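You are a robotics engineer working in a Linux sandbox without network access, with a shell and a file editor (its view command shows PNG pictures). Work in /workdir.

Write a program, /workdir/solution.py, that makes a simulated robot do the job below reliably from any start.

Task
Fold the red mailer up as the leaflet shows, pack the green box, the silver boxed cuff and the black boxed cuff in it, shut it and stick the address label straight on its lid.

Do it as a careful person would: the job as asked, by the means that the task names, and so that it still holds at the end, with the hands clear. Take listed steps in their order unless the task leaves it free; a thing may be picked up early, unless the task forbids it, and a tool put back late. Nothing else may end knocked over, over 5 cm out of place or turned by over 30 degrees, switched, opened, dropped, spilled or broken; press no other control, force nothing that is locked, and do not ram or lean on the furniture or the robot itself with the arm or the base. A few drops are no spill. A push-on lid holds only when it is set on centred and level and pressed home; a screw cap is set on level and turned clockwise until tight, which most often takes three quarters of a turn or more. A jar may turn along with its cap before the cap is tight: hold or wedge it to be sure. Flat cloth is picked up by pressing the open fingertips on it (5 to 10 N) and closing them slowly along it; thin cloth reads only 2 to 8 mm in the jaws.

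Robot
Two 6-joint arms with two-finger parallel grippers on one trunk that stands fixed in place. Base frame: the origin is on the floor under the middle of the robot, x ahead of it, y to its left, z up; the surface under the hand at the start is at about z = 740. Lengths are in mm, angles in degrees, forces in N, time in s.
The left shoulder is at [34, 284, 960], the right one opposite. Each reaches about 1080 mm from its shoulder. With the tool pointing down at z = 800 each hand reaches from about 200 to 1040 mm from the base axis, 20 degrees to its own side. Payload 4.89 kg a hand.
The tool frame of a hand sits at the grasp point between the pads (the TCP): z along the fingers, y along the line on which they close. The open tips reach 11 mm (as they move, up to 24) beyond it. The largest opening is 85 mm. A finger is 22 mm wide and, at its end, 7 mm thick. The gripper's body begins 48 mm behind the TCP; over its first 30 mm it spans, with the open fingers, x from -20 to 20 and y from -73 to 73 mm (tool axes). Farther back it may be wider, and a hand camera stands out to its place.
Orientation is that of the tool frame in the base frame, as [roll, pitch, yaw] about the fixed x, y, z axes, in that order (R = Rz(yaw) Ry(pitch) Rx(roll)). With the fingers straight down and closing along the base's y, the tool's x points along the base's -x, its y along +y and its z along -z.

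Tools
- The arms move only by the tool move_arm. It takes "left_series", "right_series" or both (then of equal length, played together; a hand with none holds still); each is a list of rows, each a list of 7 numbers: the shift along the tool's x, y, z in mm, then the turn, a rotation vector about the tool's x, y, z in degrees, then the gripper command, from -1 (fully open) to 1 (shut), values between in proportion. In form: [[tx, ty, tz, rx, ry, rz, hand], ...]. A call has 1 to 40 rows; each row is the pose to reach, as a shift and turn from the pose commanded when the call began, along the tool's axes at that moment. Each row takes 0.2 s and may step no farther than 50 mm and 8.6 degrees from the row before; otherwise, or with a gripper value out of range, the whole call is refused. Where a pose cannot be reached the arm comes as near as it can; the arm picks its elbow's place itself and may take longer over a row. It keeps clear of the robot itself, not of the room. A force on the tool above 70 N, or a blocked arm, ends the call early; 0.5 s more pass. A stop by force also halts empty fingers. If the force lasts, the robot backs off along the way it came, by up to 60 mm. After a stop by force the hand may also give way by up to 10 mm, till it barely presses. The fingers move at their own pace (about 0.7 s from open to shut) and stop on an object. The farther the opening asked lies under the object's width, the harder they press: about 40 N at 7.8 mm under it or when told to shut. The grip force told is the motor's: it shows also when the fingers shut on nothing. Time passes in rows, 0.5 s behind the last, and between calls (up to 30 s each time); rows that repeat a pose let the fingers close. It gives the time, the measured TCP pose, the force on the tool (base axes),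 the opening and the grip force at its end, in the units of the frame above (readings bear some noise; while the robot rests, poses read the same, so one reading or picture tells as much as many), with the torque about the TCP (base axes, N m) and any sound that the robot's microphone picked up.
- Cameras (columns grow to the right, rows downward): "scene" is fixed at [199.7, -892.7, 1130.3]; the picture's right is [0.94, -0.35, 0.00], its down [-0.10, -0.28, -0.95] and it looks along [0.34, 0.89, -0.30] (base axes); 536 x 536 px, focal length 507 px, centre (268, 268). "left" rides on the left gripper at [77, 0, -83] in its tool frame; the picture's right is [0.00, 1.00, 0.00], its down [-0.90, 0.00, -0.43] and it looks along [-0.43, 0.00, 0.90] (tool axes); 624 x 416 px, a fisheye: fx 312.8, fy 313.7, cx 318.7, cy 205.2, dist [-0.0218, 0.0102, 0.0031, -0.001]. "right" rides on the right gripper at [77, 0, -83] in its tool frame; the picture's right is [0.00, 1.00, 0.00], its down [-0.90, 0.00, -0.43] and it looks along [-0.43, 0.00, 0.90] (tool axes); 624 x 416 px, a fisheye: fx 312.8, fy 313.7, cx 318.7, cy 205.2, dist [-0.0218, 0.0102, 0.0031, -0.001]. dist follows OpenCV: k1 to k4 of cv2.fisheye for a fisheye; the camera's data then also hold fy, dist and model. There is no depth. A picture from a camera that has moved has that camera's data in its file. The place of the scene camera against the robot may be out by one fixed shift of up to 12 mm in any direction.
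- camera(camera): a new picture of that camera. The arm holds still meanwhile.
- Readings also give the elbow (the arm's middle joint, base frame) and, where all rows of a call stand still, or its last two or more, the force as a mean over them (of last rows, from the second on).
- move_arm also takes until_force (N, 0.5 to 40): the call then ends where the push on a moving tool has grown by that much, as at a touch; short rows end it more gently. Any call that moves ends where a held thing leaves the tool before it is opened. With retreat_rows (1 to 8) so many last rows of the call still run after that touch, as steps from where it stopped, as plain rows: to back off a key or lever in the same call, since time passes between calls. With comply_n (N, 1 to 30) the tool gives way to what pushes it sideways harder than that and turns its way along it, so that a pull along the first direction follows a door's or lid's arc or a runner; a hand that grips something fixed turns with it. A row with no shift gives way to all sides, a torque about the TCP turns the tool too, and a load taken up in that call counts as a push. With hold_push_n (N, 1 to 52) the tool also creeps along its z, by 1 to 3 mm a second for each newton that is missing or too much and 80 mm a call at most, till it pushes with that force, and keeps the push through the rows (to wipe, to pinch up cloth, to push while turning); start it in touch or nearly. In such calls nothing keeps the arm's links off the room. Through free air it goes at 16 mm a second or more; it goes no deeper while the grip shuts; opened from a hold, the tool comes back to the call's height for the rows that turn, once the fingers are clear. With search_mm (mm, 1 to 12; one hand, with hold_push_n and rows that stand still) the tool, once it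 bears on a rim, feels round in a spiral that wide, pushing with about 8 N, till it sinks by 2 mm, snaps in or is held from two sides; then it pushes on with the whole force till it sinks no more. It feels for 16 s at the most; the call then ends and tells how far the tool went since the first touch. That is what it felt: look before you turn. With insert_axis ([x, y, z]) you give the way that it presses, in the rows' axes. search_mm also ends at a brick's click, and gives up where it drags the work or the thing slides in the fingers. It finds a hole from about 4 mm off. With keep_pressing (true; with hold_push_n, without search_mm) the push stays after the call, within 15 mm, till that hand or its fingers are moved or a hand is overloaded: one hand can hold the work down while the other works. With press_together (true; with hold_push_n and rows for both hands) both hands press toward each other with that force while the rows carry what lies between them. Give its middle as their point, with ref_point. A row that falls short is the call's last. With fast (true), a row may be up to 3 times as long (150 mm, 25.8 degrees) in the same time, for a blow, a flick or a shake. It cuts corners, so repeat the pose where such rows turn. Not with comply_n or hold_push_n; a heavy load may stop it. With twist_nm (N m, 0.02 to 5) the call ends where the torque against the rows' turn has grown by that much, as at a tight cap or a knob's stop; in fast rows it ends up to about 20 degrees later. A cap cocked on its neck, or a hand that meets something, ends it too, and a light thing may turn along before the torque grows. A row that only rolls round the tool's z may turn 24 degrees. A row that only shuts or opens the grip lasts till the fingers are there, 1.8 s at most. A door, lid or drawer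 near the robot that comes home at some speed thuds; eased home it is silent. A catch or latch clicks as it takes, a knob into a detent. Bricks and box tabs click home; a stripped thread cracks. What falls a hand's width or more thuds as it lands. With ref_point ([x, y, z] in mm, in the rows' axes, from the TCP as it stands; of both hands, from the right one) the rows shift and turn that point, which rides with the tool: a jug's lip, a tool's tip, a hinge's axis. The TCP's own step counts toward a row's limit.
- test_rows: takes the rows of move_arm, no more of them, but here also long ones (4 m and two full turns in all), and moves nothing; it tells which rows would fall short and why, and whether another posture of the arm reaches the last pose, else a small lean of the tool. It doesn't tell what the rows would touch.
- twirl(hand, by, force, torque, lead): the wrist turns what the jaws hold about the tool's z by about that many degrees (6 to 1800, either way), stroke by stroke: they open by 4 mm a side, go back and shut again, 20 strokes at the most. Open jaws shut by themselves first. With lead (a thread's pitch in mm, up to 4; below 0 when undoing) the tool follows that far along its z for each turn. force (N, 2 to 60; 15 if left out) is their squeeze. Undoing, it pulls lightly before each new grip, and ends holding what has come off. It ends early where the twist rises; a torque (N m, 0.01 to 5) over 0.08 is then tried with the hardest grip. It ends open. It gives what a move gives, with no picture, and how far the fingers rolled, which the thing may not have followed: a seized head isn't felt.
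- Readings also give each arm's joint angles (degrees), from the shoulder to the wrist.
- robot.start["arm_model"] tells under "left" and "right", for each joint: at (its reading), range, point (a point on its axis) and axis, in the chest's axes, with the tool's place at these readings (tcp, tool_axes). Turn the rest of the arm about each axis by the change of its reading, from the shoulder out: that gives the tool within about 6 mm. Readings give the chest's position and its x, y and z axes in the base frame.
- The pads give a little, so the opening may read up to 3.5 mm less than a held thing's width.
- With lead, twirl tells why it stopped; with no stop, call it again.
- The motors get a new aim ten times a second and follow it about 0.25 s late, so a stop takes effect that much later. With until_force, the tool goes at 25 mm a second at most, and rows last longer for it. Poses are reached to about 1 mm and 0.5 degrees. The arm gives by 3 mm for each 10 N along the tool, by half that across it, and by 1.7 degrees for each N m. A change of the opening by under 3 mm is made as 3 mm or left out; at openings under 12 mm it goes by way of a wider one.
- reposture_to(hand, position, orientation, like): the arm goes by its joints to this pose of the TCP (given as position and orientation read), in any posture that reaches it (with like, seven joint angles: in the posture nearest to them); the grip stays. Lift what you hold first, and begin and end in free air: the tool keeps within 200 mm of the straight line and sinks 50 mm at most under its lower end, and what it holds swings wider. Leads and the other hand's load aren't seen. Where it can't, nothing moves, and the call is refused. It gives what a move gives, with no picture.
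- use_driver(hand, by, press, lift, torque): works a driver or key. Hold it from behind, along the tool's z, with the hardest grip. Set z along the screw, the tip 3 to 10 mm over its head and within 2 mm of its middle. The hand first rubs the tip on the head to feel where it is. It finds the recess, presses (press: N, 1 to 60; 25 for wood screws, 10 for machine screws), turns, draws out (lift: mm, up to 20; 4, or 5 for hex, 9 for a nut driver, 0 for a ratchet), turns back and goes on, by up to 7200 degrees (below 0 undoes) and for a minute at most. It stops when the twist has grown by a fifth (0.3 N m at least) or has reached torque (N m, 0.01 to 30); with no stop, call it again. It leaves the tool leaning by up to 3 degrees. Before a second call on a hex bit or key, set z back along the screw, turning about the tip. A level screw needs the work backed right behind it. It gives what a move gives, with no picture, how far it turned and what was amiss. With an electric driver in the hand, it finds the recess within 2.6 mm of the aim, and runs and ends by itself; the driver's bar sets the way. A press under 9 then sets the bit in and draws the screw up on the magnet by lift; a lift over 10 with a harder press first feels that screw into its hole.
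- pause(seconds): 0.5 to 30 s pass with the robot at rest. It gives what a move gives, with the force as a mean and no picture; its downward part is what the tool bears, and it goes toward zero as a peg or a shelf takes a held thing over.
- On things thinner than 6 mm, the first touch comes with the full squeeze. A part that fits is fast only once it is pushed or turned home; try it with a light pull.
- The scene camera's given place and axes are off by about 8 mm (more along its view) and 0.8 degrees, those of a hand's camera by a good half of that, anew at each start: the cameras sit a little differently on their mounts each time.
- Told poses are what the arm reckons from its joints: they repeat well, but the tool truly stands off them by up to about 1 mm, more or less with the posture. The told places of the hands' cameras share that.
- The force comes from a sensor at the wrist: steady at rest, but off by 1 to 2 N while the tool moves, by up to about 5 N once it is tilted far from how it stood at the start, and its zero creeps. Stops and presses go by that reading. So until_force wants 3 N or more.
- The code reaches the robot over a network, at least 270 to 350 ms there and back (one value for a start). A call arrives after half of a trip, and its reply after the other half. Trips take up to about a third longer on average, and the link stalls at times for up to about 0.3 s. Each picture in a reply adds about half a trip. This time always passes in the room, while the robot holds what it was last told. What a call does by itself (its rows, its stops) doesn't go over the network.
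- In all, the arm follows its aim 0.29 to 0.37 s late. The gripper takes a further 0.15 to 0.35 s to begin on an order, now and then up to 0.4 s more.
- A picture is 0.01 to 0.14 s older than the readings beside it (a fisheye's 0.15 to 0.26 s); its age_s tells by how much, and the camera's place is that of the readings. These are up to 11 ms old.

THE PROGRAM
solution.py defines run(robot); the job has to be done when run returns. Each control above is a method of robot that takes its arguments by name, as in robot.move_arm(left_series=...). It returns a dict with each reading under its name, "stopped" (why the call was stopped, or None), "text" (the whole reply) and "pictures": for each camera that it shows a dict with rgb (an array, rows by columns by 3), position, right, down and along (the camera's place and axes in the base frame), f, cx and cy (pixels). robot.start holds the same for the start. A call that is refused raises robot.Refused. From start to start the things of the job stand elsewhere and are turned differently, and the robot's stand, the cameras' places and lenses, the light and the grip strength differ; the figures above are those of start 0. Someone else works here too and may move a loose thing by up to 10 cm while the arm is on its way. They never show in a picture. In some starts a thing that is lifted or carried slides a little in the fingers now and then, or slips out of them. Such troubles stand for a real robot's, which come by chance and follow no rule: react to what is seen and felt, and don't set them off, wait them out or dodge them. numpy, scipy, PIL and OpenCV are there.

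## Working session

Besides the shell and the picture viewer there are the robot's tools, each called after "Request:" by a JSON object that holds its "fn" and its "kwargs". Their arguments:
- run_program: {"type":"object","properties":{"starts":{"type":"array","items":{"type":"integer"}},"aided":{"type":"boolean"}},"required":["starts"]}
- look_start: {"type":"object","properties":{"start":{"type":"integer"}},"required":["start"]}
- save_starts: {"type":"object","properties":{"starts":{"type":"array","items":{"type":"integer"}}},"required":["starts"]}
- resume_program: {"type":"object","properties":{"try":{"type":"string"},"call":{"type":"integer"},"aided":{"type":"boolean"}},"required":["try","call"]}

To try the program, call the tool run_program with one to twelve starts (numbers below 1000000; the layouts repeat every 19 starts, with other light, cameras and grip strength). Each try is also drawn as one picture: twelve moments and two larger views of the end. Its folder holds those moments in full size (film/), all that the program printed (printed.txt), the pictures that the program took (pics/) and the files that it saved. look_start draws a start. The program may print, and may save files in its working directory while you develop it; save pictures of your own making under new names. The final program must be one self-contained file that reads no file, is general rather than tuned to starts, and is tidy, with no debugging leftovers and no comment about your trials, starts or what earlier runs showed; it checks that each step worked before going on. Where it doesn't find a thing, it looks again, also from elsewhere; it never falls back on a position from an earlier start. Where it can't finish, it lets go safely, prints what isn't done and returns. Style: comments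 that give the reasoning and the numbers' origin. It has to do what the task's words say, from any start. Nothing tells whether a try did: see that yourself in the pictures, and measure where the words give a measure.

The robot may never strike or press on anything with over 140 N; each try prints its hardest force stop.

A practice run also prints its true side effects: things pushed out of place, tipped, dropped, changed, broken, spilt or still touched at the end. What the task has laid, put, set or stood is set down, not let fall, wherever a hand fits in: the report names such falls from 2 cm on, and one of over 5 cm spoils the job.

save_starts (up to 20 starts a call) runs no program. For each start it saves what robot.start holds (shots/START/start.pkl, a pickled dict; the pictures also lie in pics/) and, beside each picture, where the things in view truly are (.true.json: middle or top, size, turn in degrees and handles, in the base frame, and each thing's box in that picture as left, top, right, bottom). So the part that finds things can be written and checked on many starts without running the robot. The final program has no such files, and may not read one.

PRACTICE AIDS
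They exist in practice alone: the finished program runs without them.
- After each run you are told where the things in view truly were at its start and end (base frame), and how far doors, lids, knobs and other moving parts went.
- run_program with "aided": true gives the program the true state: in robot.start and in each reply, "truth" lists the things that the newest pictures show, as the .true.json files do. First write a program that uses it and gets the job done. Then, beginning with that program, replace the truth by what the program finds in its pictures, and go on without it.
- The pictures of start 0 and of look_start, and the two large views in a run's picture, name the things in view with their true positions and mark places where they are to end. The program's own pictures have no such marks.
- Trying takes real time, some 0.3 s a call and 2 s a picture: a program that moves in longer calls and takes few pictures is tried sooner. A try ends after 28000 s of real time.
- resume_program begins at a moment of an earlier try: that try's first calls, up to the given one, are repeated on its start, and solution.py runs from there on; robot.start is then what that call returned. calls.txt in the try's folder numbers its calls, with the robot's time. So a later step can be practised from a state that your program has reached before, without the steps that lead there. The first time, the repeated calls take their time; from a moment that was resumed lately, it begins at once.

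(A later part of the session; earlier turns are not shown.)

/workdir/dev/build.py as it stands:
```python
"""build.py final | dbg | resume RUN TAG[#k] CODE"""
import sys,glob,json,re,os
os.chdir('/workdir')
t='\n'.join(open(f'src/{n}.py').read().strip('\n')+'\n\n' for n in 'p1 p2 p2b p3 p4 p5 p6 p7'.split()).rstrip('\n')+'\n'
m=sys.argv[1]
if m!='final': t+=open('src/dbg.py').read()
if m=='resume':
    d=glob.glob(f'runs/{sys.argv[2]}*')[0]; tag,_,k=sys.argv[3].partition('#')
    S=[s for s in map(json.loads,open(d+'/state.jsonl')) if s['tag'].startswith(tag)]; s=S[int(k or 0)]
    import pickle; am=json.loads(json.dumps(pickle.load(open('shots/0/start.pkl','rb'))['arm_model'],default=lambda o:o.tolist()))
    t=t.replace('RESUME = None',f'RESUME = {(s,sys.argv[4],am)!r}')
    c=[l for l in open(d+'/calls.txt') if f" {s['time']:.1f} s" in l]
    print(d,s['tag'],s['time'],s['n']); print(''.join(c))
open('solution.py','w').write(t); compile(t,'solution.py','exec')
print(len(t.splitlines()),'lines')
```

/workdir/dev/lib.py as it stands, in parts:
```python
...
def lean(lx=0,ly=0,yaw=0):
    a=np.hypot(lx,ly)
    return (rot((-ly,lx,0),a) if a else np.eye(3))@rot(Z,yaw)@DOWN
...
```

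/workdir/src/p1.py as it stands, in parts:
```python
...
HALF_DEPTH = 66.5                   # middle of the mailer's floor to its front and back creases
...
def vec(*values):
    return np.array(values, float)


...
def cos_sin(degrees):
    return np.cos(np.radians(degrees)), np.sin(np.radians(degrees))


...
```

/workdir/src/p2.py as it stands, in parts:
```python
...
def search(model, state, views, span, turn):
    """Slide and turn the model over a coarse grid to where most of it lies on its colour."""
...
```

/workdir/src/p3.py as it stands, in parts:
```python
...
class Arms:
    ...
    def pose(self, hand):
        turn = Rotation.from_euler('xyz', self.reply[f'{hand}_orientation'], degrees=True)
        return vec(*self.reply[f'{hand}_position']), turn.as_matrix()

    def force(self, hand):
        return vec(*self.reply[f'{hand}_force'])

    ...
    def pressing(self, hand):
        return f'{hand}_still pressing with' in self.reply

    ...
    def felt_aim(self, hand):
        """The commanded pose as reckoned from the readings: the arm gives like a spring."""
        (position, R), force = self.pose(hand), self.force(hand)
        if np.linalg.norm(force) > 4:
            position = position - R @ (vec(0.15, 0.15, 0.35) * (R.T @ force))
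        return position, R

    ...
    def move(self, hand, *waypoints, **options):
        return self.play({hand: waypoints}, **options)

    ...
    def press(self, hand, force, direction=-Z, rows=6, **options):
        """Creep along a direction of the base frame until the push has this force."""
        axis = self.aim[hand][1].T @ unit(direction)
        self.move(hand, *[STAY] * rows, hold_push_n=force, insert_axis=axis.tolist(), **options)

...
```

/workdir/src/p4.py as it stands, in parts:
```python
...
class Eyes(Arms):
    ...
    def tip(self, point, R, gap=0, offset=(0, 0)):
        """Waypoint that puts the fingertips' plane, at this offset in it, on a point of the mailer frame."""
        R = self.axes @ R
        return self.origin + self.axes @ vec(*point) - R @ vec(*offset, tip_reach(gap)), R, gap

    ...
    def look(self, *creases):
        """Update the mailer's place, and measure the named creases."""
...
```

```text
truly, parts that move: red mailer left back ear turns from 90 (shut) to 0 (open) degrees: 0 at the start, -78.8 to 165 on the way, 89.6 at the end; red mailer left lid wing turns from 90 (shut) to 0 (open) degrees: 0 at the start, 0 to 168.2 on the way, 91.2 at the end; red mailer right inner wall turns from 90 (shut) to 0 (open) degrees: 0 at the start, 0 to 110.8 on the way, 85.9 at the end; red mailer left inner wall turns from 90 (shut) to 0 (open) degrees: 0 at the start, 0 to 109.6 on the way, 86.7 at the end; red mailer left wall top turns from 90 (shut) to 0 (open) degrees: 0 at the start, 0 to 98.5 on the way, 92.8 at the end; red mailer right wall top turns from 90 (shut) to 0 (open) degrees: 0 at the start, 0 to 94.8 on the way, 93.6 at the end; red mailer left outer wall turns from 90 (shut) to 0 (open) degrees: -0 at the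 start, -0 to 90.3 on the way, 89.7 at the end; red mailer right outer wall turns from 90 (shut) to 0 (open) degrees: -0 at the start, -0 to 90.3 on the way, 89.7 at the end
The mailer is folded, packed, shut and labelled.
end 1236.7 calls 640

start 93: the program ran to its end; ended at 1146 s after 636 calls; force stops 0; side effects: none; picture: runs/119_start93/film.png
truly, at the start (base frame, mm): red mailer middle [439.0, 121.0, 741.0], turned -74.0 degrees; green box middle [465.0, 478.0, 751.0], turned -92.0 degrees; red mailer inside top [442.0, 122.0, 743.0], turned -74.0 degrees; boxed cuff middle [627.0, -159.0, 774.0], turned 122.0 degrees; boxed cuff middle [600.0, -274.0, 774.0], turned 5.0 degrees; address label middle [663.0, 391.0, 815.0], turned -80.0 degrees; label feeder middle [695.0, 396.0, 777.0], turned -80.0 degrees; red mailer left lid wing middle [604.0, 306.0, 741.0], turned to 0.0 degrees (shut 90.0, open 0.0); red mailer left back ear middle [500.0, 284.0, 741.0], turned to 0.0 degrees (shut 90.0, open 0.0); red mailer left inner wall middle [372.0, 349.0, 741.0], turned to 0.0 degrees (shut 90.0, open 0.0); red mailer right inner wall middle [505.0, -108.0, 741.0], turned to 0.0 degrees (shut 90.0, open 0.0); red mailer left wall top middle [384.0, 309.0, 741.0], turned to 0.0 degrees (shut 90.0, open 0.0); red mailer right wall top middle [493.0, -68.0, 741.0], turned to 0.0 degrees (shut 90.0, open 0.0); red mailer right back ear middle [578.0, 15.0, 741.0], turned to 0.0 degrees (shut 90.0, open 0.0); red mailer left outer wall middle [396.0, 267.0, 741.0], turned to -0.0 degrees (shut 90.0, open 0.0); red mailer right outer wall middle [481.0, -26.0, 741.0], turned to -0.0 degrees (shut 90.0, open 0.0)
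truly, at the end (base frame, mm): address label middle [504.0, -101.0, 820.0], turned -88.0 degrees; red mailer right wall top middle [508.0, -188.0, 820.0], turned to 94.3 degrees (shut 90.0, open 0.0); red mailer lid middle [505.0, -77.0, 818.0], turned to 91.5 degrees (shut 90.0, open 0.0); red mailer right lid wing middle [510.0, -180.0, 788.0], turned to 89.3 degrees (shut 90.0, open 0.0); red mailer right inner wall middle [508.0, -184.0, 781.0], turned to 85.2 degrees (shut 90.0, open 0.0); red mailer right outer wall middle [508.0, -191.0, 781.0], turned to 89.7 degrees (shut 90.0, open 0.0); red mailer back wall middle [571.0, -75.0, 781.0], turned to 90.6 degrees (shut 90.0, open 0.0); red mailer tuck flap middle [441.0, -80.0, 780.0], turned to 88.2 degrees (shut 90.0, open 0.0); red mailer front wall middle [438.0, -80.0, 781.0], turned to 89.4 degrees (shut 90.0, open 0.0); red mailer left wall top middle [501.0, 33.0, 820.0], turned to 93.0 degrees (shut 90.0, open 0.0); red mailer left lid wing middle [503.0, 24.0, 788.0], turned to 91.5 degrees (shut 90.0, open 0.0); red mailer left inner wall middle [501.0, 29.0, 781.0], turned to 86.5 degrees (shut 90.0, open 0.0); red mailer left outer wall middle [501.0, 36.0, 781.0], turned to 89.7 degrees (shut 90.0, open 0.0); label feeder middle [695.0, 396.0, 777.0], turned -80.0 degrees
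truly, parts that move: red mailer left lid wing turns from 90 (shut) to 0 (open) degrees: 0 at the start, -0.4 to 170 on the way, 91.5 at the end; red mailer left back ear turns from 90 (shut) to 0 (open) degrees: 0 at the start, -39.7 to 165.3 on the way, 89.6 at the end; red mailer left inner wall turns from 90 (shut) to 0 (open) degrees: 0 at the start, 0 to 109.7 on the way, 86.5 at the end; red mailer right inner wall turns from 90 (shut) to 0 (open) degrees: 0 at the start, 0 to 110.7 on the way, 85.2 at the end; red mailer left wall top turns from 90 (shut) to 0 (open) degrees: 0 at the start, 0 to 99.3 on the way, 93 at the end; red mailer right wall top turns from 90 (shut) to 0 (open) degrees: 0 at the start, 0 to 94.8 on the way, 94.3 at the end; red mailer right back ear turns from 90 (shut) to 0 (open) degrees: 0 at the start, -78.9 to 158.9 on the way, 89.6 at the end; red mailer left outer wall turns from 90 (shut) to 0 (open) degrees: -0 at the start, -0 to 90.3 on the way, 89.7 at the end
The mailer is folded, packed, shut and labelled.
end 1145.8 calls 636

start 246: the program ran to its end; ended at 1201 s after 644 calls; force stops 0; side effects: none; picture: runs/119_start246/film.png
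truly, at the start (base frame, mm): red mailer middle [345.0, -6.0, 741.0], turned -101.0 degrees; green box middle [335.0, 355.0, 751.0], turned -29.0 degrees; red mailer inside top [349.0, -7.0, 743.0], turned -101.0 degrees; boxed cuff middle [375.0, -321.0, 774.0], turned -151.0 degrees; boxed cuff middle [647.0, -252.0, 774.0], turned -124.0 degrees; address label middle [548.0, 311.0, 815.0], turned -87.0 degrees; label feeder middle [581.0, 312.0, 777.0], turned -87.0 degrees; red mailer left inner wall middle [392.0, 227.0, 741.0], turned to 0.0 degrees (shut 90.0, open 0.0); red mailer left lid wing middle [577.0, 82.0, 741.0], turned to 0.0 degrees (shut 90.0, open 0.0); red mailer left back ear middle [475.0, 111.0, 741.0], turned to 0.0 degrees (shut 90.0, open 0.0); red mailer left wall top middle [384.0, 186.0, 741.0], turned to 0.0 degrees (shut 90.0, open 0.0); red mailer left outer wall middle [375.0, 144.0, 741.0], turned to -0.0 degrees (shut 90.0, open 0.0); red mailer right lid wing middle [525.0, -177.0, 741.0], turned to 0.0 degrees (shut 90.0, open 0.0); red mailer tuck flap middle [650.0, -68.0, 741.0], turned to -0.0 degrees (shut 90.0, open 0.0); mailer leaflet middle [891.0, 63.0, 873.0], turned -88.0 degrees; red mailer lid middle [551.0, -48.0, 741.0], turned to -0.0 degrees (shut 90.0, open 0.0)
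truly, at the end (base frame, mm): address label middle [502.0, -103.0, 820.0], turned -87.0 degrees; red mailer right wall top middle [509.0, -189.0, 820.0], turned to 94.1 degrees (shut 90.0, open 0.0); red mailer lid middle [505.0, -79.0, 818.0], turned to 91.5 degrees (shut 90.0, open 0.0); red mailer right lid wing middle [511.0, -181.0, 788.0], turned to 89.3 degrees (shut 90.0, open 0.0); red mailer right inner wall middle [509.0, -185.0, 781.0], turned to 85.4 degrees (shut 90.0, open 0.0); red mailer right outer wall middle [509.0, -192.0, 781.0], turned to 89.7 degrees (shut 90.0, open 0.0); red mailer back wall middle [570.0, -76.0, 781.0], turned to 90.6 degrees (shut 90.0, open 0.0); red mailer tuck flap middle [440.0, -82.0, 780.0], turned to 88.2 degrees (shut 90.0, open 0.0); red mailer front wall middle [437.0, -82.0, 781.0], turned to 89.4 degrees (shut 90.0, open 0.0); red mailer left wall top middle [498.0, 31.0, 820.0], turned to 92.2 degrees (shut 90.0, open 0.0); red mailer left lid wing middle [500.0, 23.0, 788.0], turned to 89.3 degrees (shut 90.0, open 0.0); red mailer left inner wall middle [498.0, 27.0, 781.0], turned to 87.3 degrees (shut 90.0, open 0.0); red mailer left outer wall middle [498.0, 34.0, 781.0], turned to 89.7 degrees (shut 90.0, open 0.0); label feeder middle [581.0, 312.0, 777.0], turned -87.0 degrees; mailer leaflet middle [891.0, 63.0, 873.0], turned -88.0 degrees
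truly, parts that move: red mailer left inner wall turns from 90 (shut) to 0 (open) degrees: 0 at the start, 0 to 105.1 on the way, 87.3 at the end; red mailer left lid wing turns from 90 (shut) to 0 (open) degrees: 0 at the start, 0 to 166.8 on the way, 89.3 at the end; red mailer left back ear turns from 90 (shut) to 0 (open) degrees: 0 at the start, -78.8 to 163.4 on the way, 89.6 at the end; red mailer left wall top turns from 90 (shut) to 0 (open) degrees: 0 at the start, 0 to 99 on the way, 92.2 at the end; red mailer left outer wall turns from 90 (shut) to 0 (open) degrees: -0 at the start, -0 to 90.3 on the way, 89.7 at the end; red mailer right lid wing turns from 90 (shut) to 0 (open) degrees: 0 at the start, -20.2 to 168.9 on the way, 89.3 at the end; red mailer tuck flap turns from 90 (shut) to 0 (open) degrees: -0 at the start, -0 to 112.4 on the way, 88.2 at the end; red mailer lid turns from 90 (shut) to 0 (open) degrees: -0 at the start, -61.1 to 91.5 on the way, 91.5 at the end
The mailer is folded, packed, shut and labelled.
end 1200.2 calls 644

start 251: the program ran to its end; ended at 1228 s after 678 calls; force stops 0; side effects: none; picture: runs/119_start251/film.png
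truly, at the start (base frame, mm): red mailer middle [432.0, 5.0, 741.0], turned -76.0 degrees; green box middle [434.0, 392.0, 751.0], turned -104.0 degrees; red mailer inside top [436.0, 6.0, 743.0], turned -76.0 degrees; boxed cuff middle [599.0, -200.0, 774.0], turned -14.0 degrees; boxed cuff middle [664.0, -333.0, 774.0], turned -27.0 degrees; address label middle [649.0, 400.0, 815.0], turned -108.0 degrees; red mailer right lid wing middle [668.0, -72.0, 742.0], turned to 0.0 degrees (shut 90.0, open 0.0); red mailer right back ear middle [567.0, -106.0, 741.0], turned to 0.0 degrees (shut 90.0, open 0.0); label feeder middle [680.0, 390.0, 777.0], turned -108.0 degrees; red mailer right inner wall middle [489.0, -226.0, 741.0], turned to 0.0 degrees (shut 90.0, open 0.0); red mailer right wall top middle [479.0, -185.0, 741.0], turned to 0.0 degrees (shut 90.0, open 0.0); red mailer right outer wall middle [469.0, -143.0, 741.0], turned to -0.0 degrees (shut 90.0, open 0.0); red mailer left lid wing middle [605.0, 184.0, 742.0], turned to 0.0 degrees (shut 90.0, open 0.0); red mailer lid middle [636.0, 56.0, 742.0], turned to 0.0 degrees (shut 90.0, open 0.0); red mailer left back ear middle [500.0, 167.0, 741.0], turned to 0.0 degrees (shut 90.0, open 0.0); red mailer tuck flap middle [734.0, 80.0, 742.0], turned to 0.0 degrees (shut 90.0, open 0.0)
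truly, at the end (base frame, mm): address label middle [505.0, -98.0, 820.0], turned -90.0 degrees; red mailer right wall top middle [506.0, -184.0, 820.0], turned to 93.2 degrees (shut 90.0, open 0.0); red mailer lid middle [505.0, -74.0, 818.0], turned to 91.5 degrees (shut 90.0, open 0.0); red mailer right lid wing middle [508.0, -176.0, 788.0], turned to 89.3 degrees (shut 90.0, open 0.0); red mailer right inner wall middle [506.0, -180.0, 781.0], turned to 86.3 degrees (shut 90.0, open 0.0); red mailer right outer wall middle [506.0, -188.0, 781.0], turned to 89.7 degrees (shut 90.0, open 0.0); red mailer back wall middle [570.0, -73.0, 781.0], turned to 90.6 degrees (shut 90.0, open 0.0); red mailer tuck flap middle [441.0, -75.0, 780.0], turned to 88.2 degrees (shut 90.0, open 0.0); red mailer front wall middle [437.0, -75.0, 781.0], turned to 89.4 degrees (shut 90.0, open 0.0); red mailer left wall top middle [502.0, 36.0, 820.0], turned to 92.6 degrees (shut 90.0, open 0.0); red mailer left lid wing middle [504.0, 28.0, 788.0], turned to 89.3 degrees (shut 90.0, open 0.0); red mailer left inner wall middle [502.0, 32.0, 781.0], turned to 86.9 degrees (shut 90.0, open 0.0); red mailer left outer wall middle [502.0, 39.0, 781.0], turned to 89.7 degrees (shut 90.0, open 0.0); label feeder middle [680.0, 390.0, 777.0], turned -108.0 degrees
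truly, parts that move: red mailer right lid wing turns from 90 (shut) to 0 (open) degrees: 0 at the start, -19.2 to 171.3 on the way, 89.3 at the end; red mailer right back ear turns from 90 (shut) to 0 (open) degrees: 0 at the start, -78.8 to 160.4 on the way, 89.6 at the end; red mailer right inner wall turns from 90 (shut) to 0 (open) degrees: 0 at the start, 0 to 110.8 on the way, 86.3 at the end; red mailer right wall top turns from 90 (shut) to 0 (open) degrees: 0 at the start, 0 to 94.8 on the way, 93.2 at the end; red mailer right outer wall turns from 90 (shut) to 0 (open) degrees: -0 at the start, -0 to 90.3 on the way, 89.7 at the end; red mailer left lid wing turns from 90 (shut) to 0 (open) degrees: 0 at the start, 0 to 170.1 on the way, 89.3 at the end; red mailer lid turns from 90 (shut) to 0 (open) degrees: 0 at the start, -60.6 to 91.5 on the way, 91.5 at the end; red mailer left back ear turns from 90 (shut) to 0 (open) degrees: 0 at the start, -78.8 to 166.2 on the way, 89.6 at the end
the black boxed cuff slipped out
The mailer is folded, packed, shut and labelled.
end 1227.5 calls 678

start 253: the program ran to its end; ended at 1172 s after 629 calls; force stops 0; side effects: none; picture: runs/119_start253/film.png
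truly, at the start (base frame, mm): red mailer middle [340.0, 24.0, 741.0], turned -101.0 degrees; green box middle [358.0, 446.0, 751.0], turned -142.0 degrees; red mailer inside top [344.0, 23.0, 743.0], turned -101.0 degrees; boxed cuff middle [720.0, -99.0, 774.0], turned -102.0 degrees; boxed cuff middle [538.0, -266.0, 774.0], turned -115.0 degrees; address label middle [562.0, 357.0, 815.0], turned -81.0 degrees; label feeder middle [594.0, 362.0, 777.0], turned -81.0 degrees; red mailer left lid wing middle [572.0, 114.0, 741.0], turned to 0.0 degrees (shut 90.0, open 0.0); red mailer left inner wall middle [385.0, 258.0, 741.0], turned to 0.0 degrees (shut 90.0, open 0.0); red mailer left back ear middle [469.0, 142.0, 741.0], turned to 0.0 degrees (shut 90.0, open 0.0); red mailer right lid wing middle [523.0, -145.0, 741.0], turned to 0.0 degrees (shut 90.0, open 0.0); red mailer lid middle [547.0, -15.0, 741.0], turned to -0.0 degrees (shut 90.0, open 0.0); red mailer left wall top middle [377.0, 216.0, 741.0], turned to 0.0 degrees (shut 90.0, open 0.0); red mailer tuck flap middle [646.0, -34.0, 741.0], turned to -0.0 degrees (shut 90.0, open 0.0); red mailer right back ear middle [417.0, -133.0, 741.0], turned to 0.0 degrees (shut 90.0, open 0.0); red mailer back wall middle [445.0, 4.0, 741.0], turned to -0.0 degrees (shut 90.0, open 0.0)
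truly, at the end (base frame, mm): address label middle [504.0, -100.0, 820.0], turned -89.0 degrees; red mailer right wall top middle [506.0, -187.0, 820.0], turned to 94.1 degrees (shut 90.0, open 0.0); red mailer lid middle [505.0, -77.0, 818.0], turned to 91.5 degrees (shut 90.0, open 0.0); red mailer right lid wing middle [508.0, -179.0, 788.0], turned to 89.3 degrees (shut 90.0, open 0.0); red mailer right inner wall middle [506.0, -183.0, 781.0], turned to 85.4 degrees (shut 90.0, open 0.0); red mailer right outer wall middle [506.0, -190.0, 781.0], turned to 89.7 degrees (shut 90.0, open 0.0); red mailer back wall middle [570.0, -75.0, 781.0], turned to 90.6 degrees (shut 90.0, open 0.0); red mailer tuck flap middle [440.0, -78.0, 780.0], turned to 88.2 degrees (shut 90.0, open 0.0); red mailer front wall middle [437.0, -78.0, 781.0], turned to 89.4 degrees (shut 90.0, open 0.0); red mailer left wall top middle [502.0, 33.0, 820.0], turned to 93.0 degrees (shut 90.0, open 0.0); red mailer left lid wing middle [504.0, 26.0, 788.0], turned to 89.3 degrees (shut 90.0, open 0.0); red mailer left inner wall middle [502.0, 30.0, 781.0], turned to 86.5 degrees (shut 90.0, open 0.0); red mailer left outer wall middle [502.0, 37.0, 781.0], turned to 89.7 degrees (shut 90.0, open 0.0); label feeder middle [594.0, 362.0, 777.0], turned -81.0 degrees; mailer leaflet middle [898.0, 42.0, 873.0], turned -86.0 degrees
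truly, parts that move: red mailer left lid wing turns from 90 (shut) to 0 (open) degrees: 0 at the start, 0 to 166.9 on the way, 89.3 at the end; red mailer left inner wall turns from 90 (shut) to 0 (open) degrees: 0 at the start, 0 to 108.1 on the way, 86.5 at the end; red mailer left back ear turns from 90 (shut) to 0 (open) degrees: 0 at the start, -78.8 to 164.6 on the way, 89.6 at the end; red mailer right lid wing turns from 90 (shut) to 0 (open) degrees: 0 at the start, -19.5 to 169 on the way, 89.3 at the end; red mailer lid turns from 90 (shut) to 0 (open) degrees: -0 at the start, -60.9 to 91.5 on the way, 91.5 at the end; red mailer left wall top turns from 90 (shut) to 0 (open) degrees: 0 at the start, 0 to 99 on the way, 93 at the end; red mailer tuck flap turns from 90 (shut) to 0 (open) degrees: -0 at the start, -0.3 to 115.3 on the way, 88.2 at the end; red mailer right back ear turns from 90 (shut) to 0 (open) degrees: 0 at the start, -78.8 to 160.2 on the way, 89.6 at the end
The mailer is folded, packed, shut and labelled.
end 1171.2 calls 629

start 241: the program ran to its end; ended at 1127 s after 623 calls; force stops 0; side effects: none; picture: runs/119_start241/film.png
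truly, at the start (base frame, mm): red mailer middle [466.0, 92.0, 741.0], turned -99.0 degrees; green box middle [406.0, 416.0, 751.0], turned -115.0 degrees; red mailer inside top [469.0, 92.0, 743.0], turned -99.0 degrees; boxed cuff middle [611.0, -147.0, 774.0], turned -9.0 degrees; boxed cuff middle [808.0, -237.0, 774.0], turned -97.0 degrees; address label middle [641.0, 377.0, 815.0], turned -109.0 degrees; red mailer right back ear middle [546.0, -63.0, 741.0], turned to 0.0 degrees (shut 90.0, open 0.0); red mailer right lid wing middle [652.0, -72.0, 741.0], turned to 0.0 degrees (shut 90.0, open 0.0); red mailer right wall top middle [434.0, -101.0, 741.0], turned to 0.0 degrees (shut 90.0, open 0.0); red mailer right outer wall middle [441.0, -59.0, 741.0], turned to -0.0 degrees (shut 90.0, open 0.0); label feeder middle [672.0, 366.0, 777.0], turned -109.0 degrees; red mailer right inner wall middle [427.0, -143.0, 741.0], turned to 0.0 degrees (shut 90.0, open 0.0); red mailer back wall middle [570.0, 75.0, 741.0], turned to -0.0 degrees (shut 90.0, open 0.0); red mailer lid middle [673.0, 58.0, 741.0], turned to -0.0 degrees (shut 90.0, open 0.0); red mailer left inner wall middle [504.0, 327.0, 741.0], turned to 0.0 degrees (shut 90.0, open 0.0); red mailer right front ear middle [340.0, -29.0, 741.0], turned to -0.0 degrees (shut 90.0, open 0.0)
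truly, at the end (base frame, mm): address label middle [506.0, -101.0, 820.0], turned -89.0 degrees; red mailer right wall top middle [508.0, -187.0, 820.0], turned to 93.5 degrees (shut 90.0, open 0.0); red mailer lid middle [507.0, -77.0, 818.0], turned to 91.5 degrees (shut 90.0, open 0.0); red mailer right lid wing middle [509.0, -180.0, 788.0], turned to 89.3 degrees (shut 90.0, open 0.0); red mailer right inner wall middle [508.0, -184.0, 781.0], turned to 85.9 degrees (shut 90.0, open 0.0); red mailer right outer wall middle [508.0, -191.0, 781.0], turned to 89.7 degrees (shut 90.0, open 0.0); red mailer back wall middle [572.0, -76.0, 781.0], turned to 90.6 degrees (shut 90.0, open 0.0); red mailer tuck flap middle [443.0, -78.0, 780.0], turned to 88.2 degrees (shut 90.0, open 0.0); red mailer front wall middle [439.0, -78.0, 781.0], turned to 89.4 degrees (shut 90.0, open 0.0); red mailer left wall top middle [505.0, 33.0, 820.0], turned to 93.1 degrees (shut 90.0, open 0.0); red mailer left lid wing middle [507.0, 25.0, 788.0], turned to 89.3 degrees (shut 90.0, open 0.0); red mailer left inner wall middle [505.0, 29.0, 781.0], turned to 86.4 degrees (shut 90.0, open 0.0); red mailer left outer wall middle [505.0, 36.0, 781.0], turned to 89.7 degrees (shut 90.0, open 0.0); label feeder middle [672.0, 366.0, 777.0], turned -109.0 degrees
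truly, parts that move: red mailer right back ear turns from 90 (shut) to 0 (open) degrees: 0 at the start, -78.8 to 161 on the way, 89.6 at the end; red mailer right lid wing turns from 90 (shut) to 0 (open) degrees: 0 at the start, -20.1 to 169.2 on the way, 89.3 at the end; red mailer right wall top turns from 90 (shut) to 0 (open) degrees: 0 at the start, 0 to 94.9 on the way, 93.5 at the end; red mailer right outer wall turns from 90 (shut) to 0 (open) degrees: -0 at the start, -0 to 90.3 on the way, 89.7 at the end; red mailer right inner wall turns from 90 (shut) to 0 (open) degrees: 0 at the start, 0 to 111.1 on the way, 85.9 at the end; red mailer back wall turns from 90 (shut) to 0 (open) degrees: -0 at the start, -0 to 162.4 on the way, 90.6 at the end; red mailer lid turns from 90 (shut) to 0 (open) degrees: -0 at the start, -61.3 to 91.5 on the way, 91.5 at the end; red mailer left inner wall turns from 90 (shut) to 0 (open) degrees: 0 at the start, 0 to 100.5 on the way, 86.4 at the end
The mailer is folded, packed, shut and labelled.
end 1126.3 calls 623

start 202: the program ran to its end; ended at 1181 s after 651 calls; force stops 0; side effects: none; picture: runs/119_start202/film.png
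truly, at the start (base frame, mm): red mailer middle [475.0, 83.0, 741.0], turned -69.0 degrees; green box middle [483.0, 493.0, 751.0], turned -173.0 degrees; red mailer inside top [478.0, 84.0, 743.0], turned -69.0 degrees; boxed cuff middle [719.0, -143.0, 774.0], turned -84.0 degrees; boxed cuff middle [551.0, -240.0, 774.0], turned 25.0 degrees; address label middle [689.0, 390.0, 815.0], turned -84.0 degrees; red mailer right inner wall middle [562.0, -139.0, 741.0], turned to 0.0 degrees (shut 90.0, open 0.0); red mailer right wall top middle [546.0, -100.0, 741.0], turned to 0.0 degrees (shut 90.0, open 0.0); red mailer right outer wall middle [531.0, -60.0, 741.0], turned to -0.0 degrees (shut 90.0, open 0.0); red mailer right back ear middle [624.0, -9.0, 741.0], turned to 0.0 degrees (shut 90.0, open 0.0); red mailer right front ear middle [429.0, -86.0, 741.0], turned to -0.0 degrees (shut 90.0, open 0.0); red mailer left back ear middle [521.0, 251.0, 741.0], turned to 0.0 degrees (shut 90.0, open 0.0); red mailer left inner wall middle [387.0, 304.0, 741.0], turned to 0.0 degrees (shut 90.0, open 0.0); label feeder middle [721.0, 394.0, 777.0], turned -84.0 degrees; red mailer left lid wing middle [622.0, 283.0, 741.0], turned to 0.0 degrees (shut 90.0, open 0.0); red mailer left wall top middle [403.0, 265.0, 741.0], turned to 0.0 degrees (shut 90.0, open 0.0)
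truly, at the end (base frame, mm): red mailer middle [505.0, -74.0, 741.0], turned -89.0 degrees; address label middle [506.0, -98.0, 820.0], turned -89.0 degrees; red mailer right wall top middle [507.0, -185.0, 820.0], turned to 94.0 degrees (shut 90.0, open 0.0); red mailer lid middle [505.0, -74.0, 818.0], turned to 91.5 degrees (shut 90.0, open 0.0); red mailer right lid wing middle [509.0, -177.0, 788.0], turned to 89.3 degrees (shut 90.0, open 0.0); red mailer right inner wall middle [507.0, -181.0, 781.0], turned to 85.5 degrees (shut 90.0, open 0.0); red mailer right outer wall middle [507.0, -188.0, 781.0], turned to 89.7 degrees (shut 90.0, open 0.0); red mailer back wall middle [571.0, -73.0, 781.0], turned to 90.6 degrees (shut 90.0, open 0.0); red mailer tuck flap middle [441.0, -76.0, 780.0], turned to 88.2 degrees (shut 90.0, open 0.0); red mailer front wall middle [438.0, -76.0, 781.0], turned to 89.4 degrees (shut 90.0, open 0.0); red mailer left wall top middle [502.0, 36.0, 820.0], turned to 92.7 degrees (shut 90.0, open 0.0); red mailer left lid wing middle [504.0, 28.0, 788.0], turned to 89.3 degrees (shut 90.0, open 0.0); red mailer left inner wall middle [502.0, 32.0, 781.0], turned to 86.8 degrees (shut 90.0, open 0.0); red mailer left outer wall middle [502.0, 39.0, 781.0], turned to 89.7 degrees (shut 90.0, open 0.0); label feeder middle [721.0, 393.0, 777.0], turned -84.0 degrees
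truly, parts that move: red mailer right inner wall turns from 90 (shut) to 0 (open) degrees: 0 at the start, 0 to 110.9 on the way, 85.5 at the end; red mailer right wall top turns from 90 (shut) to 0 (open) degrees: 0 at the start, 0 to 94.6 on the way, 94 at the end; red mailer right outer wall turns from 90 (shut) to 0 (open) degrees: -0 at the start, -0 to 90.3 on the way, 89.7 at the end; red mailer right back ear turns from 90 (shut) to 0 (open) degrees: 0 at the start, -78.8 to 160.5 on the way, 89.6 at the end; red mailer right front ear turns from 90 (shut) to 0 (open) degrees: -0 at the start, -78.9 to 166.5 on the way, 89.6 at the end; red mailer left back ear turns from 90 (shut) to 0 (open) degrees: 0 at the start, -78.8 to 166.4 on the way, 89.6 at the end; red mailer left inner wall turns from 90 (shut) to 0 (open) degrees: 0 at the start, 0 to 108.4 on the way, 86.8 at the end; red mailer left lid wing turns from 90 (shut) to 0 (open) degrees: 0 at the start, 0 to 170.2 on the way, 89.3 at the end
The mailer is folded, packed, shut and labelled.
end 1180.6 calls 651

start 206: the program ran to its end; ended at 1207 s after 640 calls; force stops 0; side effects: none; picture: runs/119_start206/film.png
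truly, at the start (base frame, mm): red mailer middle [520.0, 25.0, 741.0], turned -84.0 degrees; green box middle [539.0, 394.0, 751.0], turned -62.0 degrees; red mailer inside top [524.0, 25.0, 743.0], turned -84.0 degrees; boxed cuff middle [827.0, -272.0, 774.0], turned 99.0 degrees; boxed cuff middle [610.0, -350.0, 774.0], turned -69.0 degrees; address label middle [749.0, 339.0, 815.0], turned -126.0 degrees; label feeder middle [776.0, 319.0, 777.0], turned -126.0 degrees; red mailer left inner wall middle [493.0, 261.0, 741.0], turned to 0.0 degrees (shut 90.0, open 0.0); red mailer right wall top middle [541.0, -170.0, 741.0], turned to 0.0 degrees (shut 90.0, open 0.0); red mailer right outer wall middle [536.0, -127.0, 741.0], turned to -0.0 degrees (shut 90.0, open 0.0); red mailer right inner wall middle [546.0, -212.0, 741.0], turned to 0.0 degrees (shut 90.0, open 0.0); red mailer left wall top middle [498.0, 219.0, 741.0], turned to 0.0 degrees (shut 90.0, open 0.0); red mailer left back ear middle [608.0, 176.0, 741.0], turned to 0.0 degrees (shut 90.0, open 0.0); red mailer right front ear middle [431.0, -126.0, 741.0], turned to -0.0 degrees (shut 90.0, open 0.0); red mailer left lid wing middle [714.0, 179.0, 741.0], turned to 0.0 degrees (shut 90.0, open 0.0); red mailer right back ear middle [639.0, -103.0, 741.0], turned to 0.0 degrees (shut 90.0, open 0.0)
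truly, at the end (base frame, mm): address label middle [508.0, -101.0, 820.0], turned -91.0 degrees; red mailer right wall top middle [509.0, -187.0, 820.0], turned to 93.7 degrees (shut 90.0, open 0.0); red mailer lid middle [509.0, -77.0, 818.0], turned to 91.5 degrees (shut 90.0, open 0.0); red mailer right lid wing middle [511.0, -179.0, 788.0], turned to 89.3 degrees (shut 90.0, open 0.0); red mailer right inner wall middle [509.0, -183.0, 781.0], turned to 85.8 degrees (shut 90.0, open 0.0); red mailer right outer wall middle [509.0, -190.0, 781.0], turned to 89.7 degrees (shut 90.0, open 0.0); red mailer back wall middle [574.0, -76.0, 781.0], turned to 90.6 degrees (shut 90.0, open 0.0); red mailer tuck flap middle [444.0, -77.0, 780.0], turned to 88.2 degrees (shut 90.0, open 0.0); red mailer front wall middle [441.0, -77.0, 781.0], turned to 89.4 degrees (shut 90.0, open 0.0); red mailer left wall top middle [506.0, 34.0, 820.0], turned to 92.8 degrees (shut 90.0, open 0.0); red mailer left lid wing middle [508.0, 26.0, 788.0], turned to 89.3 degrees (shut 90.0, open 0.0); red mailer left inner wall middle [506.0, 30.0, 781.0], turned to 86.6 degrees (shut 90.0, open 0.0); red mailer left outer wall middle [506.0, 37.0, 781.0], turned to 89.7 degrees (shut 90.0, open 0.0); label feeder middle [776.0, 319.0, 777.0], turned -126.0 degrees
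truly, parts that move: red mailer left inner wall turns from 90 (shut) to 0 (open) degrees: 0 at the start, 0 to 100.2 on the way, 86.6 at the end; red mailer right wall top turns from 90 (shut) to 0 (open) degrees: 0 at the start, 0 to 94.6 on the way, 93.7 at the end; red mailer right outer wall turns from 90 (shut) to 0 (open) degrees: -0 at the start, -0 to 90.3 on the way, 89.7 at the end; red mailer right inner wall turns from 90 (shut) to 0 (open) degrees: 0 at the start, 0 to 110.9 on the way, 85.8 at the end; red mailer left wall top turns from 90 (shut) to 0 (open) degrees: 0 at the start, 0 to 98.7 on the way, 92.8 at the end; red mailer left back ear turns from 90 (shut) to 0 (open) degrees: 0 at the start, -78.8 to 164.9 on the way, 89.6 at the end; red mailer right front ear turns from 90 (shut) to 0 (open) degrees: -0 at the start, -78.8 to 165.7 on the way, 89.6 at the end; red mailer left lid wing turns from 90 (shut) to 0 (open) degrees: 0 at the start, 0 to 168.1 on the way, 89.3 at the end
The mailer is folded, packed, shut and labelled.
end 1205.8 calls 640

start 229: the program ran to its end; ended at 1185 s after 672 calls; force stops 0; side effects: none; picture: runs/119_start229/film.png
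truly, at the start (base frame, mm): red mailer middle [424.0, 40.0, 741.0], turned -77.0 degrees; green box middle [359.0, 463.0, 751.0], turned -70.0 degrees; red mailer inside top [428.0, 40.0, 743.0], turned -77.0 degrees; boxed cuff middle [636.0, -336.0, 774.0], turned 159.0 degrees; boxed cuff middle [782.0, -178.0, 774.0], turned 49.0 degrees; address label middle [703.0, 359.0, 815.0], turned -117.0 degrees; red mailer right back ear middle [558.0, -73.0, 741.0], turned to 0.0 degrees (shut 90.0, open 0.0); red mailer right wall top middle [469.0, -151.0, 741.0], turned to 0.0 degrees (shut 90.0, open 0.0); red mailer right inner wall middle [478.0, -192.0, 741.0], turned to 0.0 degrees (shut 90.0, open 0.0); red mailer right lid wing middle [659.0, -41.0, 741.0], turned to 0.0 degrees (shut 90.0, open 0.0); red mailer right outer wall middle [459.0, -109.0, 741.0], turned to -0.0 degrees (shut 90.0, open 0.0); red mailer left lid wing middle [599.0, 216.0, 741.0], turned to 0.0 degrees (shut 90.0, open 0.0); red mailer left back ear middle [494.0, 200.0, 741.0], turned to 0.0 degrees (shut 90.0, open 0.0); label feeder middle [732.0, 344.0, 777.0], turned -117.0 degrees; red mailer left wall top middle [380.0, 230.0, 741.0], turned to 0.0 degrees (shut 90.0, open 0.0); red mailer left inner wall middle [370.0, 271.0, 741.0], turned to 0.0 degrees (shut 90.0, open 0.0)
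truly, at the end (base frame, mm): address label middle [512.0, -100.0, 820.0], turned -89.0 degrees; red mailer right wall top middle [514.0, -187.0, 820.0], turned to 93.0 degrees (shut 90.0, open 0.0); red mailer lid middle [511.0, -77.0, 818.0], turned to 91.5 degrees (shut 90.0, open 0.0); red mailer right lid wing middle [515.0, -179.0, 788.0], turned to 89.3 degrees (shut 90.0, open 0.0); red mailer right inner wall middle [514.0, -183.0, 781.0], turned to 86.5 degrees (shut 90.0, open 0.0); red mailer right outer wall middle [514.0, -190.0, 781.0], turned to 89.7 degrees (shut 90.0, open 0.0); red mailer back wall middle [576.0, -75.0, 781.0], turned to 90.6 degrees (shut 90.0, open 0.0); red mailer tuck flap middle [447.0, -79.0, 780.0], turned to 88.2 degrees (shut 90.0, open 0.0); red mailer front wall middle [444.0, -79.0, 781.0], turned to 89.4 degrees (shut 90.0, open 0.0); red mailer left wall top middle [507.0, 33.0, 820.0], turned to 92.8 degrees (shut 90.0, open 0.0); red mailer left lid wing middle [509.0, 25.0, 788.0], turned to 89.3 degrees (shut 90.0, open 0.0); red mailer left inner wall middle [507.0, 29.0, 781.0], turned to 86.6 degrees (shut 90.0, open 0.0); red mailer left outer wall middle [507.0, 36.0, 781.0], turned to 89.7 degrees (shut 90.0, open 0.0); label feeder middle [732.0, 344.0, 777.0], turned -117.0 degrees
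truly, parts that move: red mailer right back ear turns from 90 (shut) to 0 (open) degrees: 0 at the start, -78.8 to 158.6 on the way, 89.6 at the end; red mailer right wall top turns from 90 (shut) to 0 (open) degrees: 0 at the start, 0 to 94.5 on the way, 93 at the end; red mailer right inner wall turns from 90 (shut) to 0 (open) degrees: 0 at the start, 0 to 110.7 on the way, 86.5 at the end; red mailer right lid wing turns from 90 (shut) to 0 (open) degrees: 0 at the start, -18.8 to 168.4 on the way, 89.3 at the end; red mailer right outer wall turns from 90 (shut) to 0 (open) degrees: -0 at the start, -0.1 to 90.3 on the way, 89.7 at the end; red mailer left lid wing turns from 90 (shut) to 0 (open) degrees: 0 at the start, 0 to 168.7 on the way, 89.3 at the end; red mailer left back ear turns from 90 (shut) to 0 (open) degrees: 0 at the start, -78.8 to 164.5 on the way, 89.6 at the end; red mailer left wall top turns from 90 (shut) to 0 (open) degrees: 0 at the start, 0 to 99 on the way, 92.8 at the end
The mailer is folded, packed, shut and labelled.
end 1184.2 calls 672

start 255: the program ran to its end; ended at 1248 s after 661 calls; force stops 1, the hardest at 70 N; side effects: none; picture: runs/119_start255/film.png
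truly, at the start (base frame, mm): red mailer middle [398.0, 69.0, 741.0], turned -110.0 degrees; green box middle [373.0, 382.0, 751.0], turned 106.0 degrees; red mailer inside top [401.0, 67.0, 743.0], turned -110.0 degrees; boxed cuff middle [654.0, -167.0, 774.0], turned -14.0 degrees; boxed cuff middle [561.0, -337.0, 774.0], turned 150.0 degrees; address label middle [583.0, 359.0, 815.0], turned -103.0 degrees; label feeder middle [616.0, 352.0, 777.0], turned -103.0 degrees; red mailer right lid wing middle [551.0, -127.0, 741.0], turned to 0.0 degrees (shut 90.0, open 0.0); red mailer left inner wall middle [478.0, 293.0, 741.0], turned to 0.0 degrees (shut 90.0, open 0.0); red mailer left back ear middle [544.0, 165.0, 741.0], turned to 0.0 degrees (shut 90.0, open 0.0); red mailer right back ear middle [448.0, -99.0, 741.0], turned to 0.0 degrees (shut 90.0, open 0.0); red mailer left lid wing middle [640.0, 121.0, 741.0], turned to 0.0 degrees (shut 90.0, open 0.0); red mailer left wall top middle [464.0, 253.0, 741.0], turned to 0.0 degrees (shut 90.0, open 0.0); red mailer lid middle [596.0, -3.0, 741.0], turned to -0.0 degrees (shut 90.0, open 0.0); red mailer back wall middle [497.0, 33.0, 741.0], turned to -0.0 degrees (shut 90.0, open 0.0); mailer leaflet middle [885.0, 118.0, 873.0], turned -96.0 degrees
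truly, at the end (base frame, mm): address label middle [504.0, -103.0, 820.0], turned -90.0 degrees; red mailer right wall top middle [507.0, -189.0, 820.0], turned to 94.4 degrees (shut 90.0, open 0.0); red mailer lid middle [506.0, -79.0, 818.0], turned to 91.5 degrees (shut 90.0, open 0.0); red mailer right lid wing middle [509.0, -181.0, 788.0], turned to 89.3 degrees (shut 90.0, open 0.0); red mailer right inner wall middle [507.0, -185.0, 781.0], turned to 85.0 degrees (shut 90.0, open 0.0); red mailer right outer wall middle [507.0, -193.0, 781.0], turned to 89.7 degrees (shut 90.0, open 0.0); red mailer back wall middle [571.0, -78.0, 781.0], turned to 90.6 degrees (shut 90.0, open 0.0); red mailer tuck flap middle [441.0, -80.0, 780.0], turned to 88.2 degrees (shut 90.0, open 0.0); red mailer front wall middle [438.0, -80.0, 781.0], turned to 89.4 degrees (shut 90.0, open 0.0); red mailer left wall top middle [503.0, 31.0, 820.0], turned to 93.3 degrees (shut 90.0, open 0.0); red mailer left lid wing middle [505.0, 22.0, 788.0], turned to 91.3 degrees (shut 90.0, open 0.0); red mailer left inner wall middle [503.0, 27.0, 781.0], turned to 86.2 degrees (shut 90.0, open 0.0); red mailer left outer wall middle [503.0, 34.0, 781.0], turned to 89.7 degrees (shut 90.0, open 0.0); label feeder middle [616.0, 352.0, 777.0], turned -103.0 degrees
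truly, parts that move: red mailer right lid wing turns from 90 (shut) to 0 (open) degrees: 0 at the start, -19.1 to 169.2 on the way, 89.3 at the end; red mailer left inner wall turns from 90 (shut) to 0 (open) degrees: 0 at the start, 0 to 101.5 on the way, 86.2 at the end; red mailer left back ear turns from 90 (shut) to 0 (open) degrees: 0 at the start, -78.8 to 162.6 on the way, 89.6 at the end; red mailer right back ear turns from 90 (shut) to 0 (open) degrees: 0 at the start, -78.8 to 158.9 on the way, 89.6 at the end; red mailer left lid wing turns from 90 (shut) to 0 (open) degrees: 0 at the start, 0 to 168.5 on the way, 91.3 at the end; red mailer left wall top turns from 90 (shut) to 0 (open) degrees: 0 at the start, 0 to 98.8 on the way, 93.3 at the end; red mailer lid turns from 90 (shut) to 0 (open) degrees: -0 at the start, -60.5 to 91.5 on the way, 91.5 at the end; red mailer back wall turns from 90 (shut) to 0 (open) degrees: -0 at the start, -0 to 162.4 on the way, 90.6 at the end
raise_front: stopped in row 37 (right hand): the force on the tool passed its limit at 70 N (the readings are from after the stop); the commanded pose is now the measured one
raise_front: creases out of place: {'front': 61}
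The mailer is folded, packed, shut and labelled.
end 1247.2 calls 661
```

```bash
cd /workdir; cp -r src src_bak_119; python dev/build.py final; cp solution.py final_119.py; python dev/sumlog.py 119 | cut -c1-170 | grep -v "worst" | head -70
```

```text
1766 lines
# 119_start93
   LABEL t=1145.8 label_on_lid [ 503.1 -100.9    2.    -0.2   -1.9] true [('address label', [504.0, -101.0, 820.0], -88.0)]
# 119_start102
   bring boxed cuff | FIND t=71.5 boxed cuff [ 556.8 -295.8   50. ] shine=1.05 -> boxed cuff err=[11.8  9.2] 0.0
   raise_front  | !! raise_front(): stopped in row 36 (right hand): the force on the tool passed its limit at 70 N (the readings are from after the stop); the commanded
   LABEL t=1222.2 label_on_lid [ 506.5 -100.3   -0.8   -0.8   -1.8] true [('address label', [506.0, -100.0, 820.0], -91.0)]
# 119_start107
   raise_front  | !! raise_front(): stopped in row 36 (right hand): the force on the tool passed its limit at 70 N (the readings are from after the stop); the commanded
   LABEL t=1258.6 label_on_lid [ 508.3 -100.4   -0.9   -1.1   -1.8] true [('address label', [508.0, -100.0, 820.0], -91.0)]
# 119_start111
   LABEL t=1236.7 label_on_lid [ 506.  -101.5   -0.8   -1.4   -1.1] true [('address label', [505.0, -101.0, 820.0], -91.0)]
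# 119_start202
   LABEL t=1180.6 label_on_lid [505.5 -98.5   1.5  -0.9  -1.8] true [('address label', [506.0, -98.0, 820.0], -89.0)]
# 119_start206
   LABEL t=1205.8 label_on_lid [ 507.6 -101.    -0.3   -0.9   -2.6] true [('address label', [508.0, -101.0, 820.0], -91.0)]
# 119_start229
   LABEL t=1184.2 label_on_lid [ 510.7 -100.8    1.7   -0.9   -2.1] true [('address label', [512.0, -100.0, 820.0], -89.0)]
# 119_start241
   LABEL t=1126.3 label_on_lid [ 505.9 -100.6    1.1   -1.2   -1.1] true [('address label', [506.0, -101.0, 820.0], -89.0)]
# 119_start246
   LABEL t=1200.2 label_on_lid [ 501.6 -103.1    3.1   -1.2   -2.3] true [('address label', [502.0, -103.0, 820.0], -87.0)]
# 119_start251
   bring black boxed cuff | FIND t=771.7 black boxed cuff [ 637.5 -593.2   -1. ] shine=0.76 -> boxed cuff err=[ 9.5 -6.2] 0.0
   fold_tuck  1036.0 t 49 true 57
   LABEL t=1227.5 label_on_lid [505.7 -99.1  -0.4  -1.1  -1.8] true [('address label', [505.0, -98.0, 820.0], -90.0)]
# 119_start253
   LABEL t=1171.2 label_on_lid [ 502.9 -101.     1.5   -1.    -2.3] true [('address label', [504.0, -100.0, 820.0], -89.0)]
# 119_start255
   raise_front  | !! raise_front(): stopped in row 37 (right hand): the force on the tool passed its limit at 70 N (the readings are from after the stop); the commanded
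   LABEL t=1247.2 label_on_lid [ 503.5 -102.1    0.7   -1.    -2.1] true [('address label', [504.0, -103.0, 820.0], -90.0)]
```

```bash
cd /workdir; cat > /tmp/c.py <<'E'
job.place=vec(499.7,-169.7,-0.2)
job.aim['left']=(*job.aim['left'][:2],0)
def push(wall, radius=62):
    c, s = cos_sin(wall)
    R = lean(-np.interp(wall, (100, 170), (42, 25)), np.interp(wall, (90, 150), (0, 15)), -90)
    return job.tip((-HALF_DEPTH - radius * c - 1.5 * s, 60, 1.5 + radius * s - 1.5 * c), R, 0, (0, 7))
job.aim['left']=push(70)
job.move('left',*map(push,np.arange(71.5,104,1.5)))
def rehold(mode):
    job.press('right',22 if mode=='22' else 35,keep_pressing=True)
    if mode=='spring':
        p,R=job.pose('right'); job.aim['right']=(p,R,0)
        job.aim['right']=(*job.felt_aim('right'),0)
        job.move('right',(job.aim['right'][0]-0.3*Z,None,None))
        print('spring',job.force('right'),job.pressing('right'))
for mode in ('base','22','spring'):
    rehold(mode); out=[]
    for k in range(8):
        try:
            job.move('left',*map(push,np.arange(104+k*0.19,132,1.5))); out.append(f"{job.force('right')[2]:.0f}")
            job.move('left',*map(push,(125,118,111,103)))
        except Trouble as e:
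            out.append('STOP '+re.search(r'row \d+',str(e))[0]+' '+re.search(r'at \d+ N',str(e))[0])
            job.move('left',push(85)); job.look(); rehold(mode); job.move('left',*map(push,np.arange(86,104,1.5)))
    print(mode,out,job.place)
E
python dev/build.py resume 109_start108 raise_front "$(cat /tmp/c.py)" | tail -1
```

```text
1873 lines
```

Request:
{"fn": "resume_program", "kwargs": {"try": "109_start108", "call": 165}}

```text
start 108: the program ran to its end; ended at 435 s after 53 calls; force stops 0; side effects: po mailer is still touched; po mailer front is still touched; picture: runs/120_start108/film.png
truly, at the start (base frame, mm): red mailer middle [466.0, 92.0, 741.0], turned -99.0 degrees; green box middle [406.0, 416.0, 751.0], turned -115.0 degrees; red mailer inside top [469.0, 92.0, 743.0], turned -99.0 degrees; boxed cuff middle [611.0, -147.0, 774.0], turned -9.0 degrees; boxed cuff middle [808.0, -237.0, 774.0], turned -97.0 degrees; address label middle [641.0, 377.0, 815.0], turned -109.0 degrees; label feeder middle [672.0, 366.0, 777.0], turned -109.0 degrees; red mailer right lid wing middle [652.0, -72.0, 741.0], turned to 0.0 degrees (shut 90.0, open 0.0); red mailer right back ear middle [546.0, -63.0, 741.0], turned to 0.0 degrees (shut 90.0, open 0.0); red mailer right inner wall middle [427.0, -143.0, 741.0], turned to 0.0 degrees (shut 90.0, open 0.0); red mailer right wall top middle [434.0, -101.0, 741.0], turned to 0.0 degrees (shut 90.0, open 0.0); red mailer left inner wall middle [504.0, 327.0, 741.0], turned to 0.0 degrees (shut 90.0, open 0.0); red mailer left back ear middle [591.0, 214.0, 741.0], turned to 0.0 degrees (shut 90.0, open 0.0); red mailer right outer wall middle [441.0, -59.0, 741.0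], turned to -0.0 degrees (shut 90.0, open 0.0); red mailer left lid wing middle [695.0, 188.0, 741.0], turned to 0.0 degrees (shut 90.0, open 0.0); red mailer left wall top middle [497.0, 285.0, 741.0], turned to 0.0 degrees (shut 90.0, open 0.0)
truly, at the end (base frame, mm): red mailer middle [503.0, -169.0, 741.0], turned -90.0 degrees; green box middle [406.0, 416.0, 751.0], turned -115.0 degrees; red mailer inside top [507.0, -169.0, 743.0], turned -90.0 degrees; boxed cuff middle [540.0, -630.0, 774.0], turned 0.0 degrees; boxed cuff middle [690.0, -630.0, 774.0], turned 179.0 degrees; address label middle [641.0, 377.0, 815.0], turned -109.0 degrees; red mailer back wall middle [575.0, -170.0, 781.0], turned to 81.8 degrees (shut 90.0, open 0.0); red mailer front wall middle [442.0, -169.0, 780.0], turned to 98.8 degrees (shut 90.0, open 0.0); red mailer left front ear middle [443.0, -29.0, 779.0], turned to -0.0 degrees (shut 90.0, open 0.0); red mailer right back ear middle [591.0, -304.0, 777.0], turned to -34.9 degrees (shut 90.0, open 0.0); red mailer right outer wall middle [502.0, -322.0, 742.0], turned to 0.1 degrees (shut 90.0, open 0.0); red mailer right front ear middle [441.0, -309.0, 779.0], turned to 0.0 degrees (shut 90.0, open 0.0); red mailer left outer wall middle [503.0, -16.0, 742.0], turned to 0.2 degrees (shut 90.0, open 0.0); red mailer lid middle [621.0, -170.0, 870.0], turned to -30.6 degrees (shut 90.0, open 0.0); red mailer right wall top middle [502.0, -365.0, 742.0], turned to -0.0 degrees (shut 90.0, open 0.0); red mailer right lid wing middle [621.0, -302.0, 870.0], turned to -1.0 degrees (shut 90.0, open 0.0)
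truly, parts that move: red mailer right lid wing turns from 90 (shut) to 0 (open) degrees: 0 at the start, -1 to 0 on the way, -1 at the end; red mailer right back ear turns from 90 (shut) to 0 (open) degrees: 0 at the start, -34.9 to 0 on the way, -34.9 at the end; red mailer right inner wall turns from 90 (shut) to 0 (open) degrees: 0 at the start, 0 to 0 on the way, 0 at the end; red mailer right wall top turns from 90 (shut) to 0 (open) degrees: 0 at the start, 0 to 0 on the way, -0 at the end; red mailer left inner wall turns from 90 (shut) to 0 (open) degrees: 0 at the start, 0 to 0 on the way, 0 at the end; red mailer left back ear turns from 90 (shut) to 0 (open) degrees: 0 at the start, 0 to 0 on the way, 0 at the end; red mailer right outer wall turns from 90 (shut) to 0 (open) degrees: -0 at the start, -0 to 0.1 on the way, 0.1 at the end; red mailer left lid wing turns from 90 (shut) to 0 (open) degrees: 0 at the start, 0 to 0 on the way, 0 at the end
base ['36', '36', '36', '36', '36', '35', '36', '35'] [ 499.7 -169.7   -0.2]
22 ['23', '23', '23', '23', '23', '23', '24', '23'] [ 499.7 -169.7   -0.2]
spring [-4.5 -1.7 36. ] False
spring ['36', '35', '35', '36', '35', '35', '36', '35'] [ 499.7 -169.7   -0.2]
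end 435.2 calls 53
```

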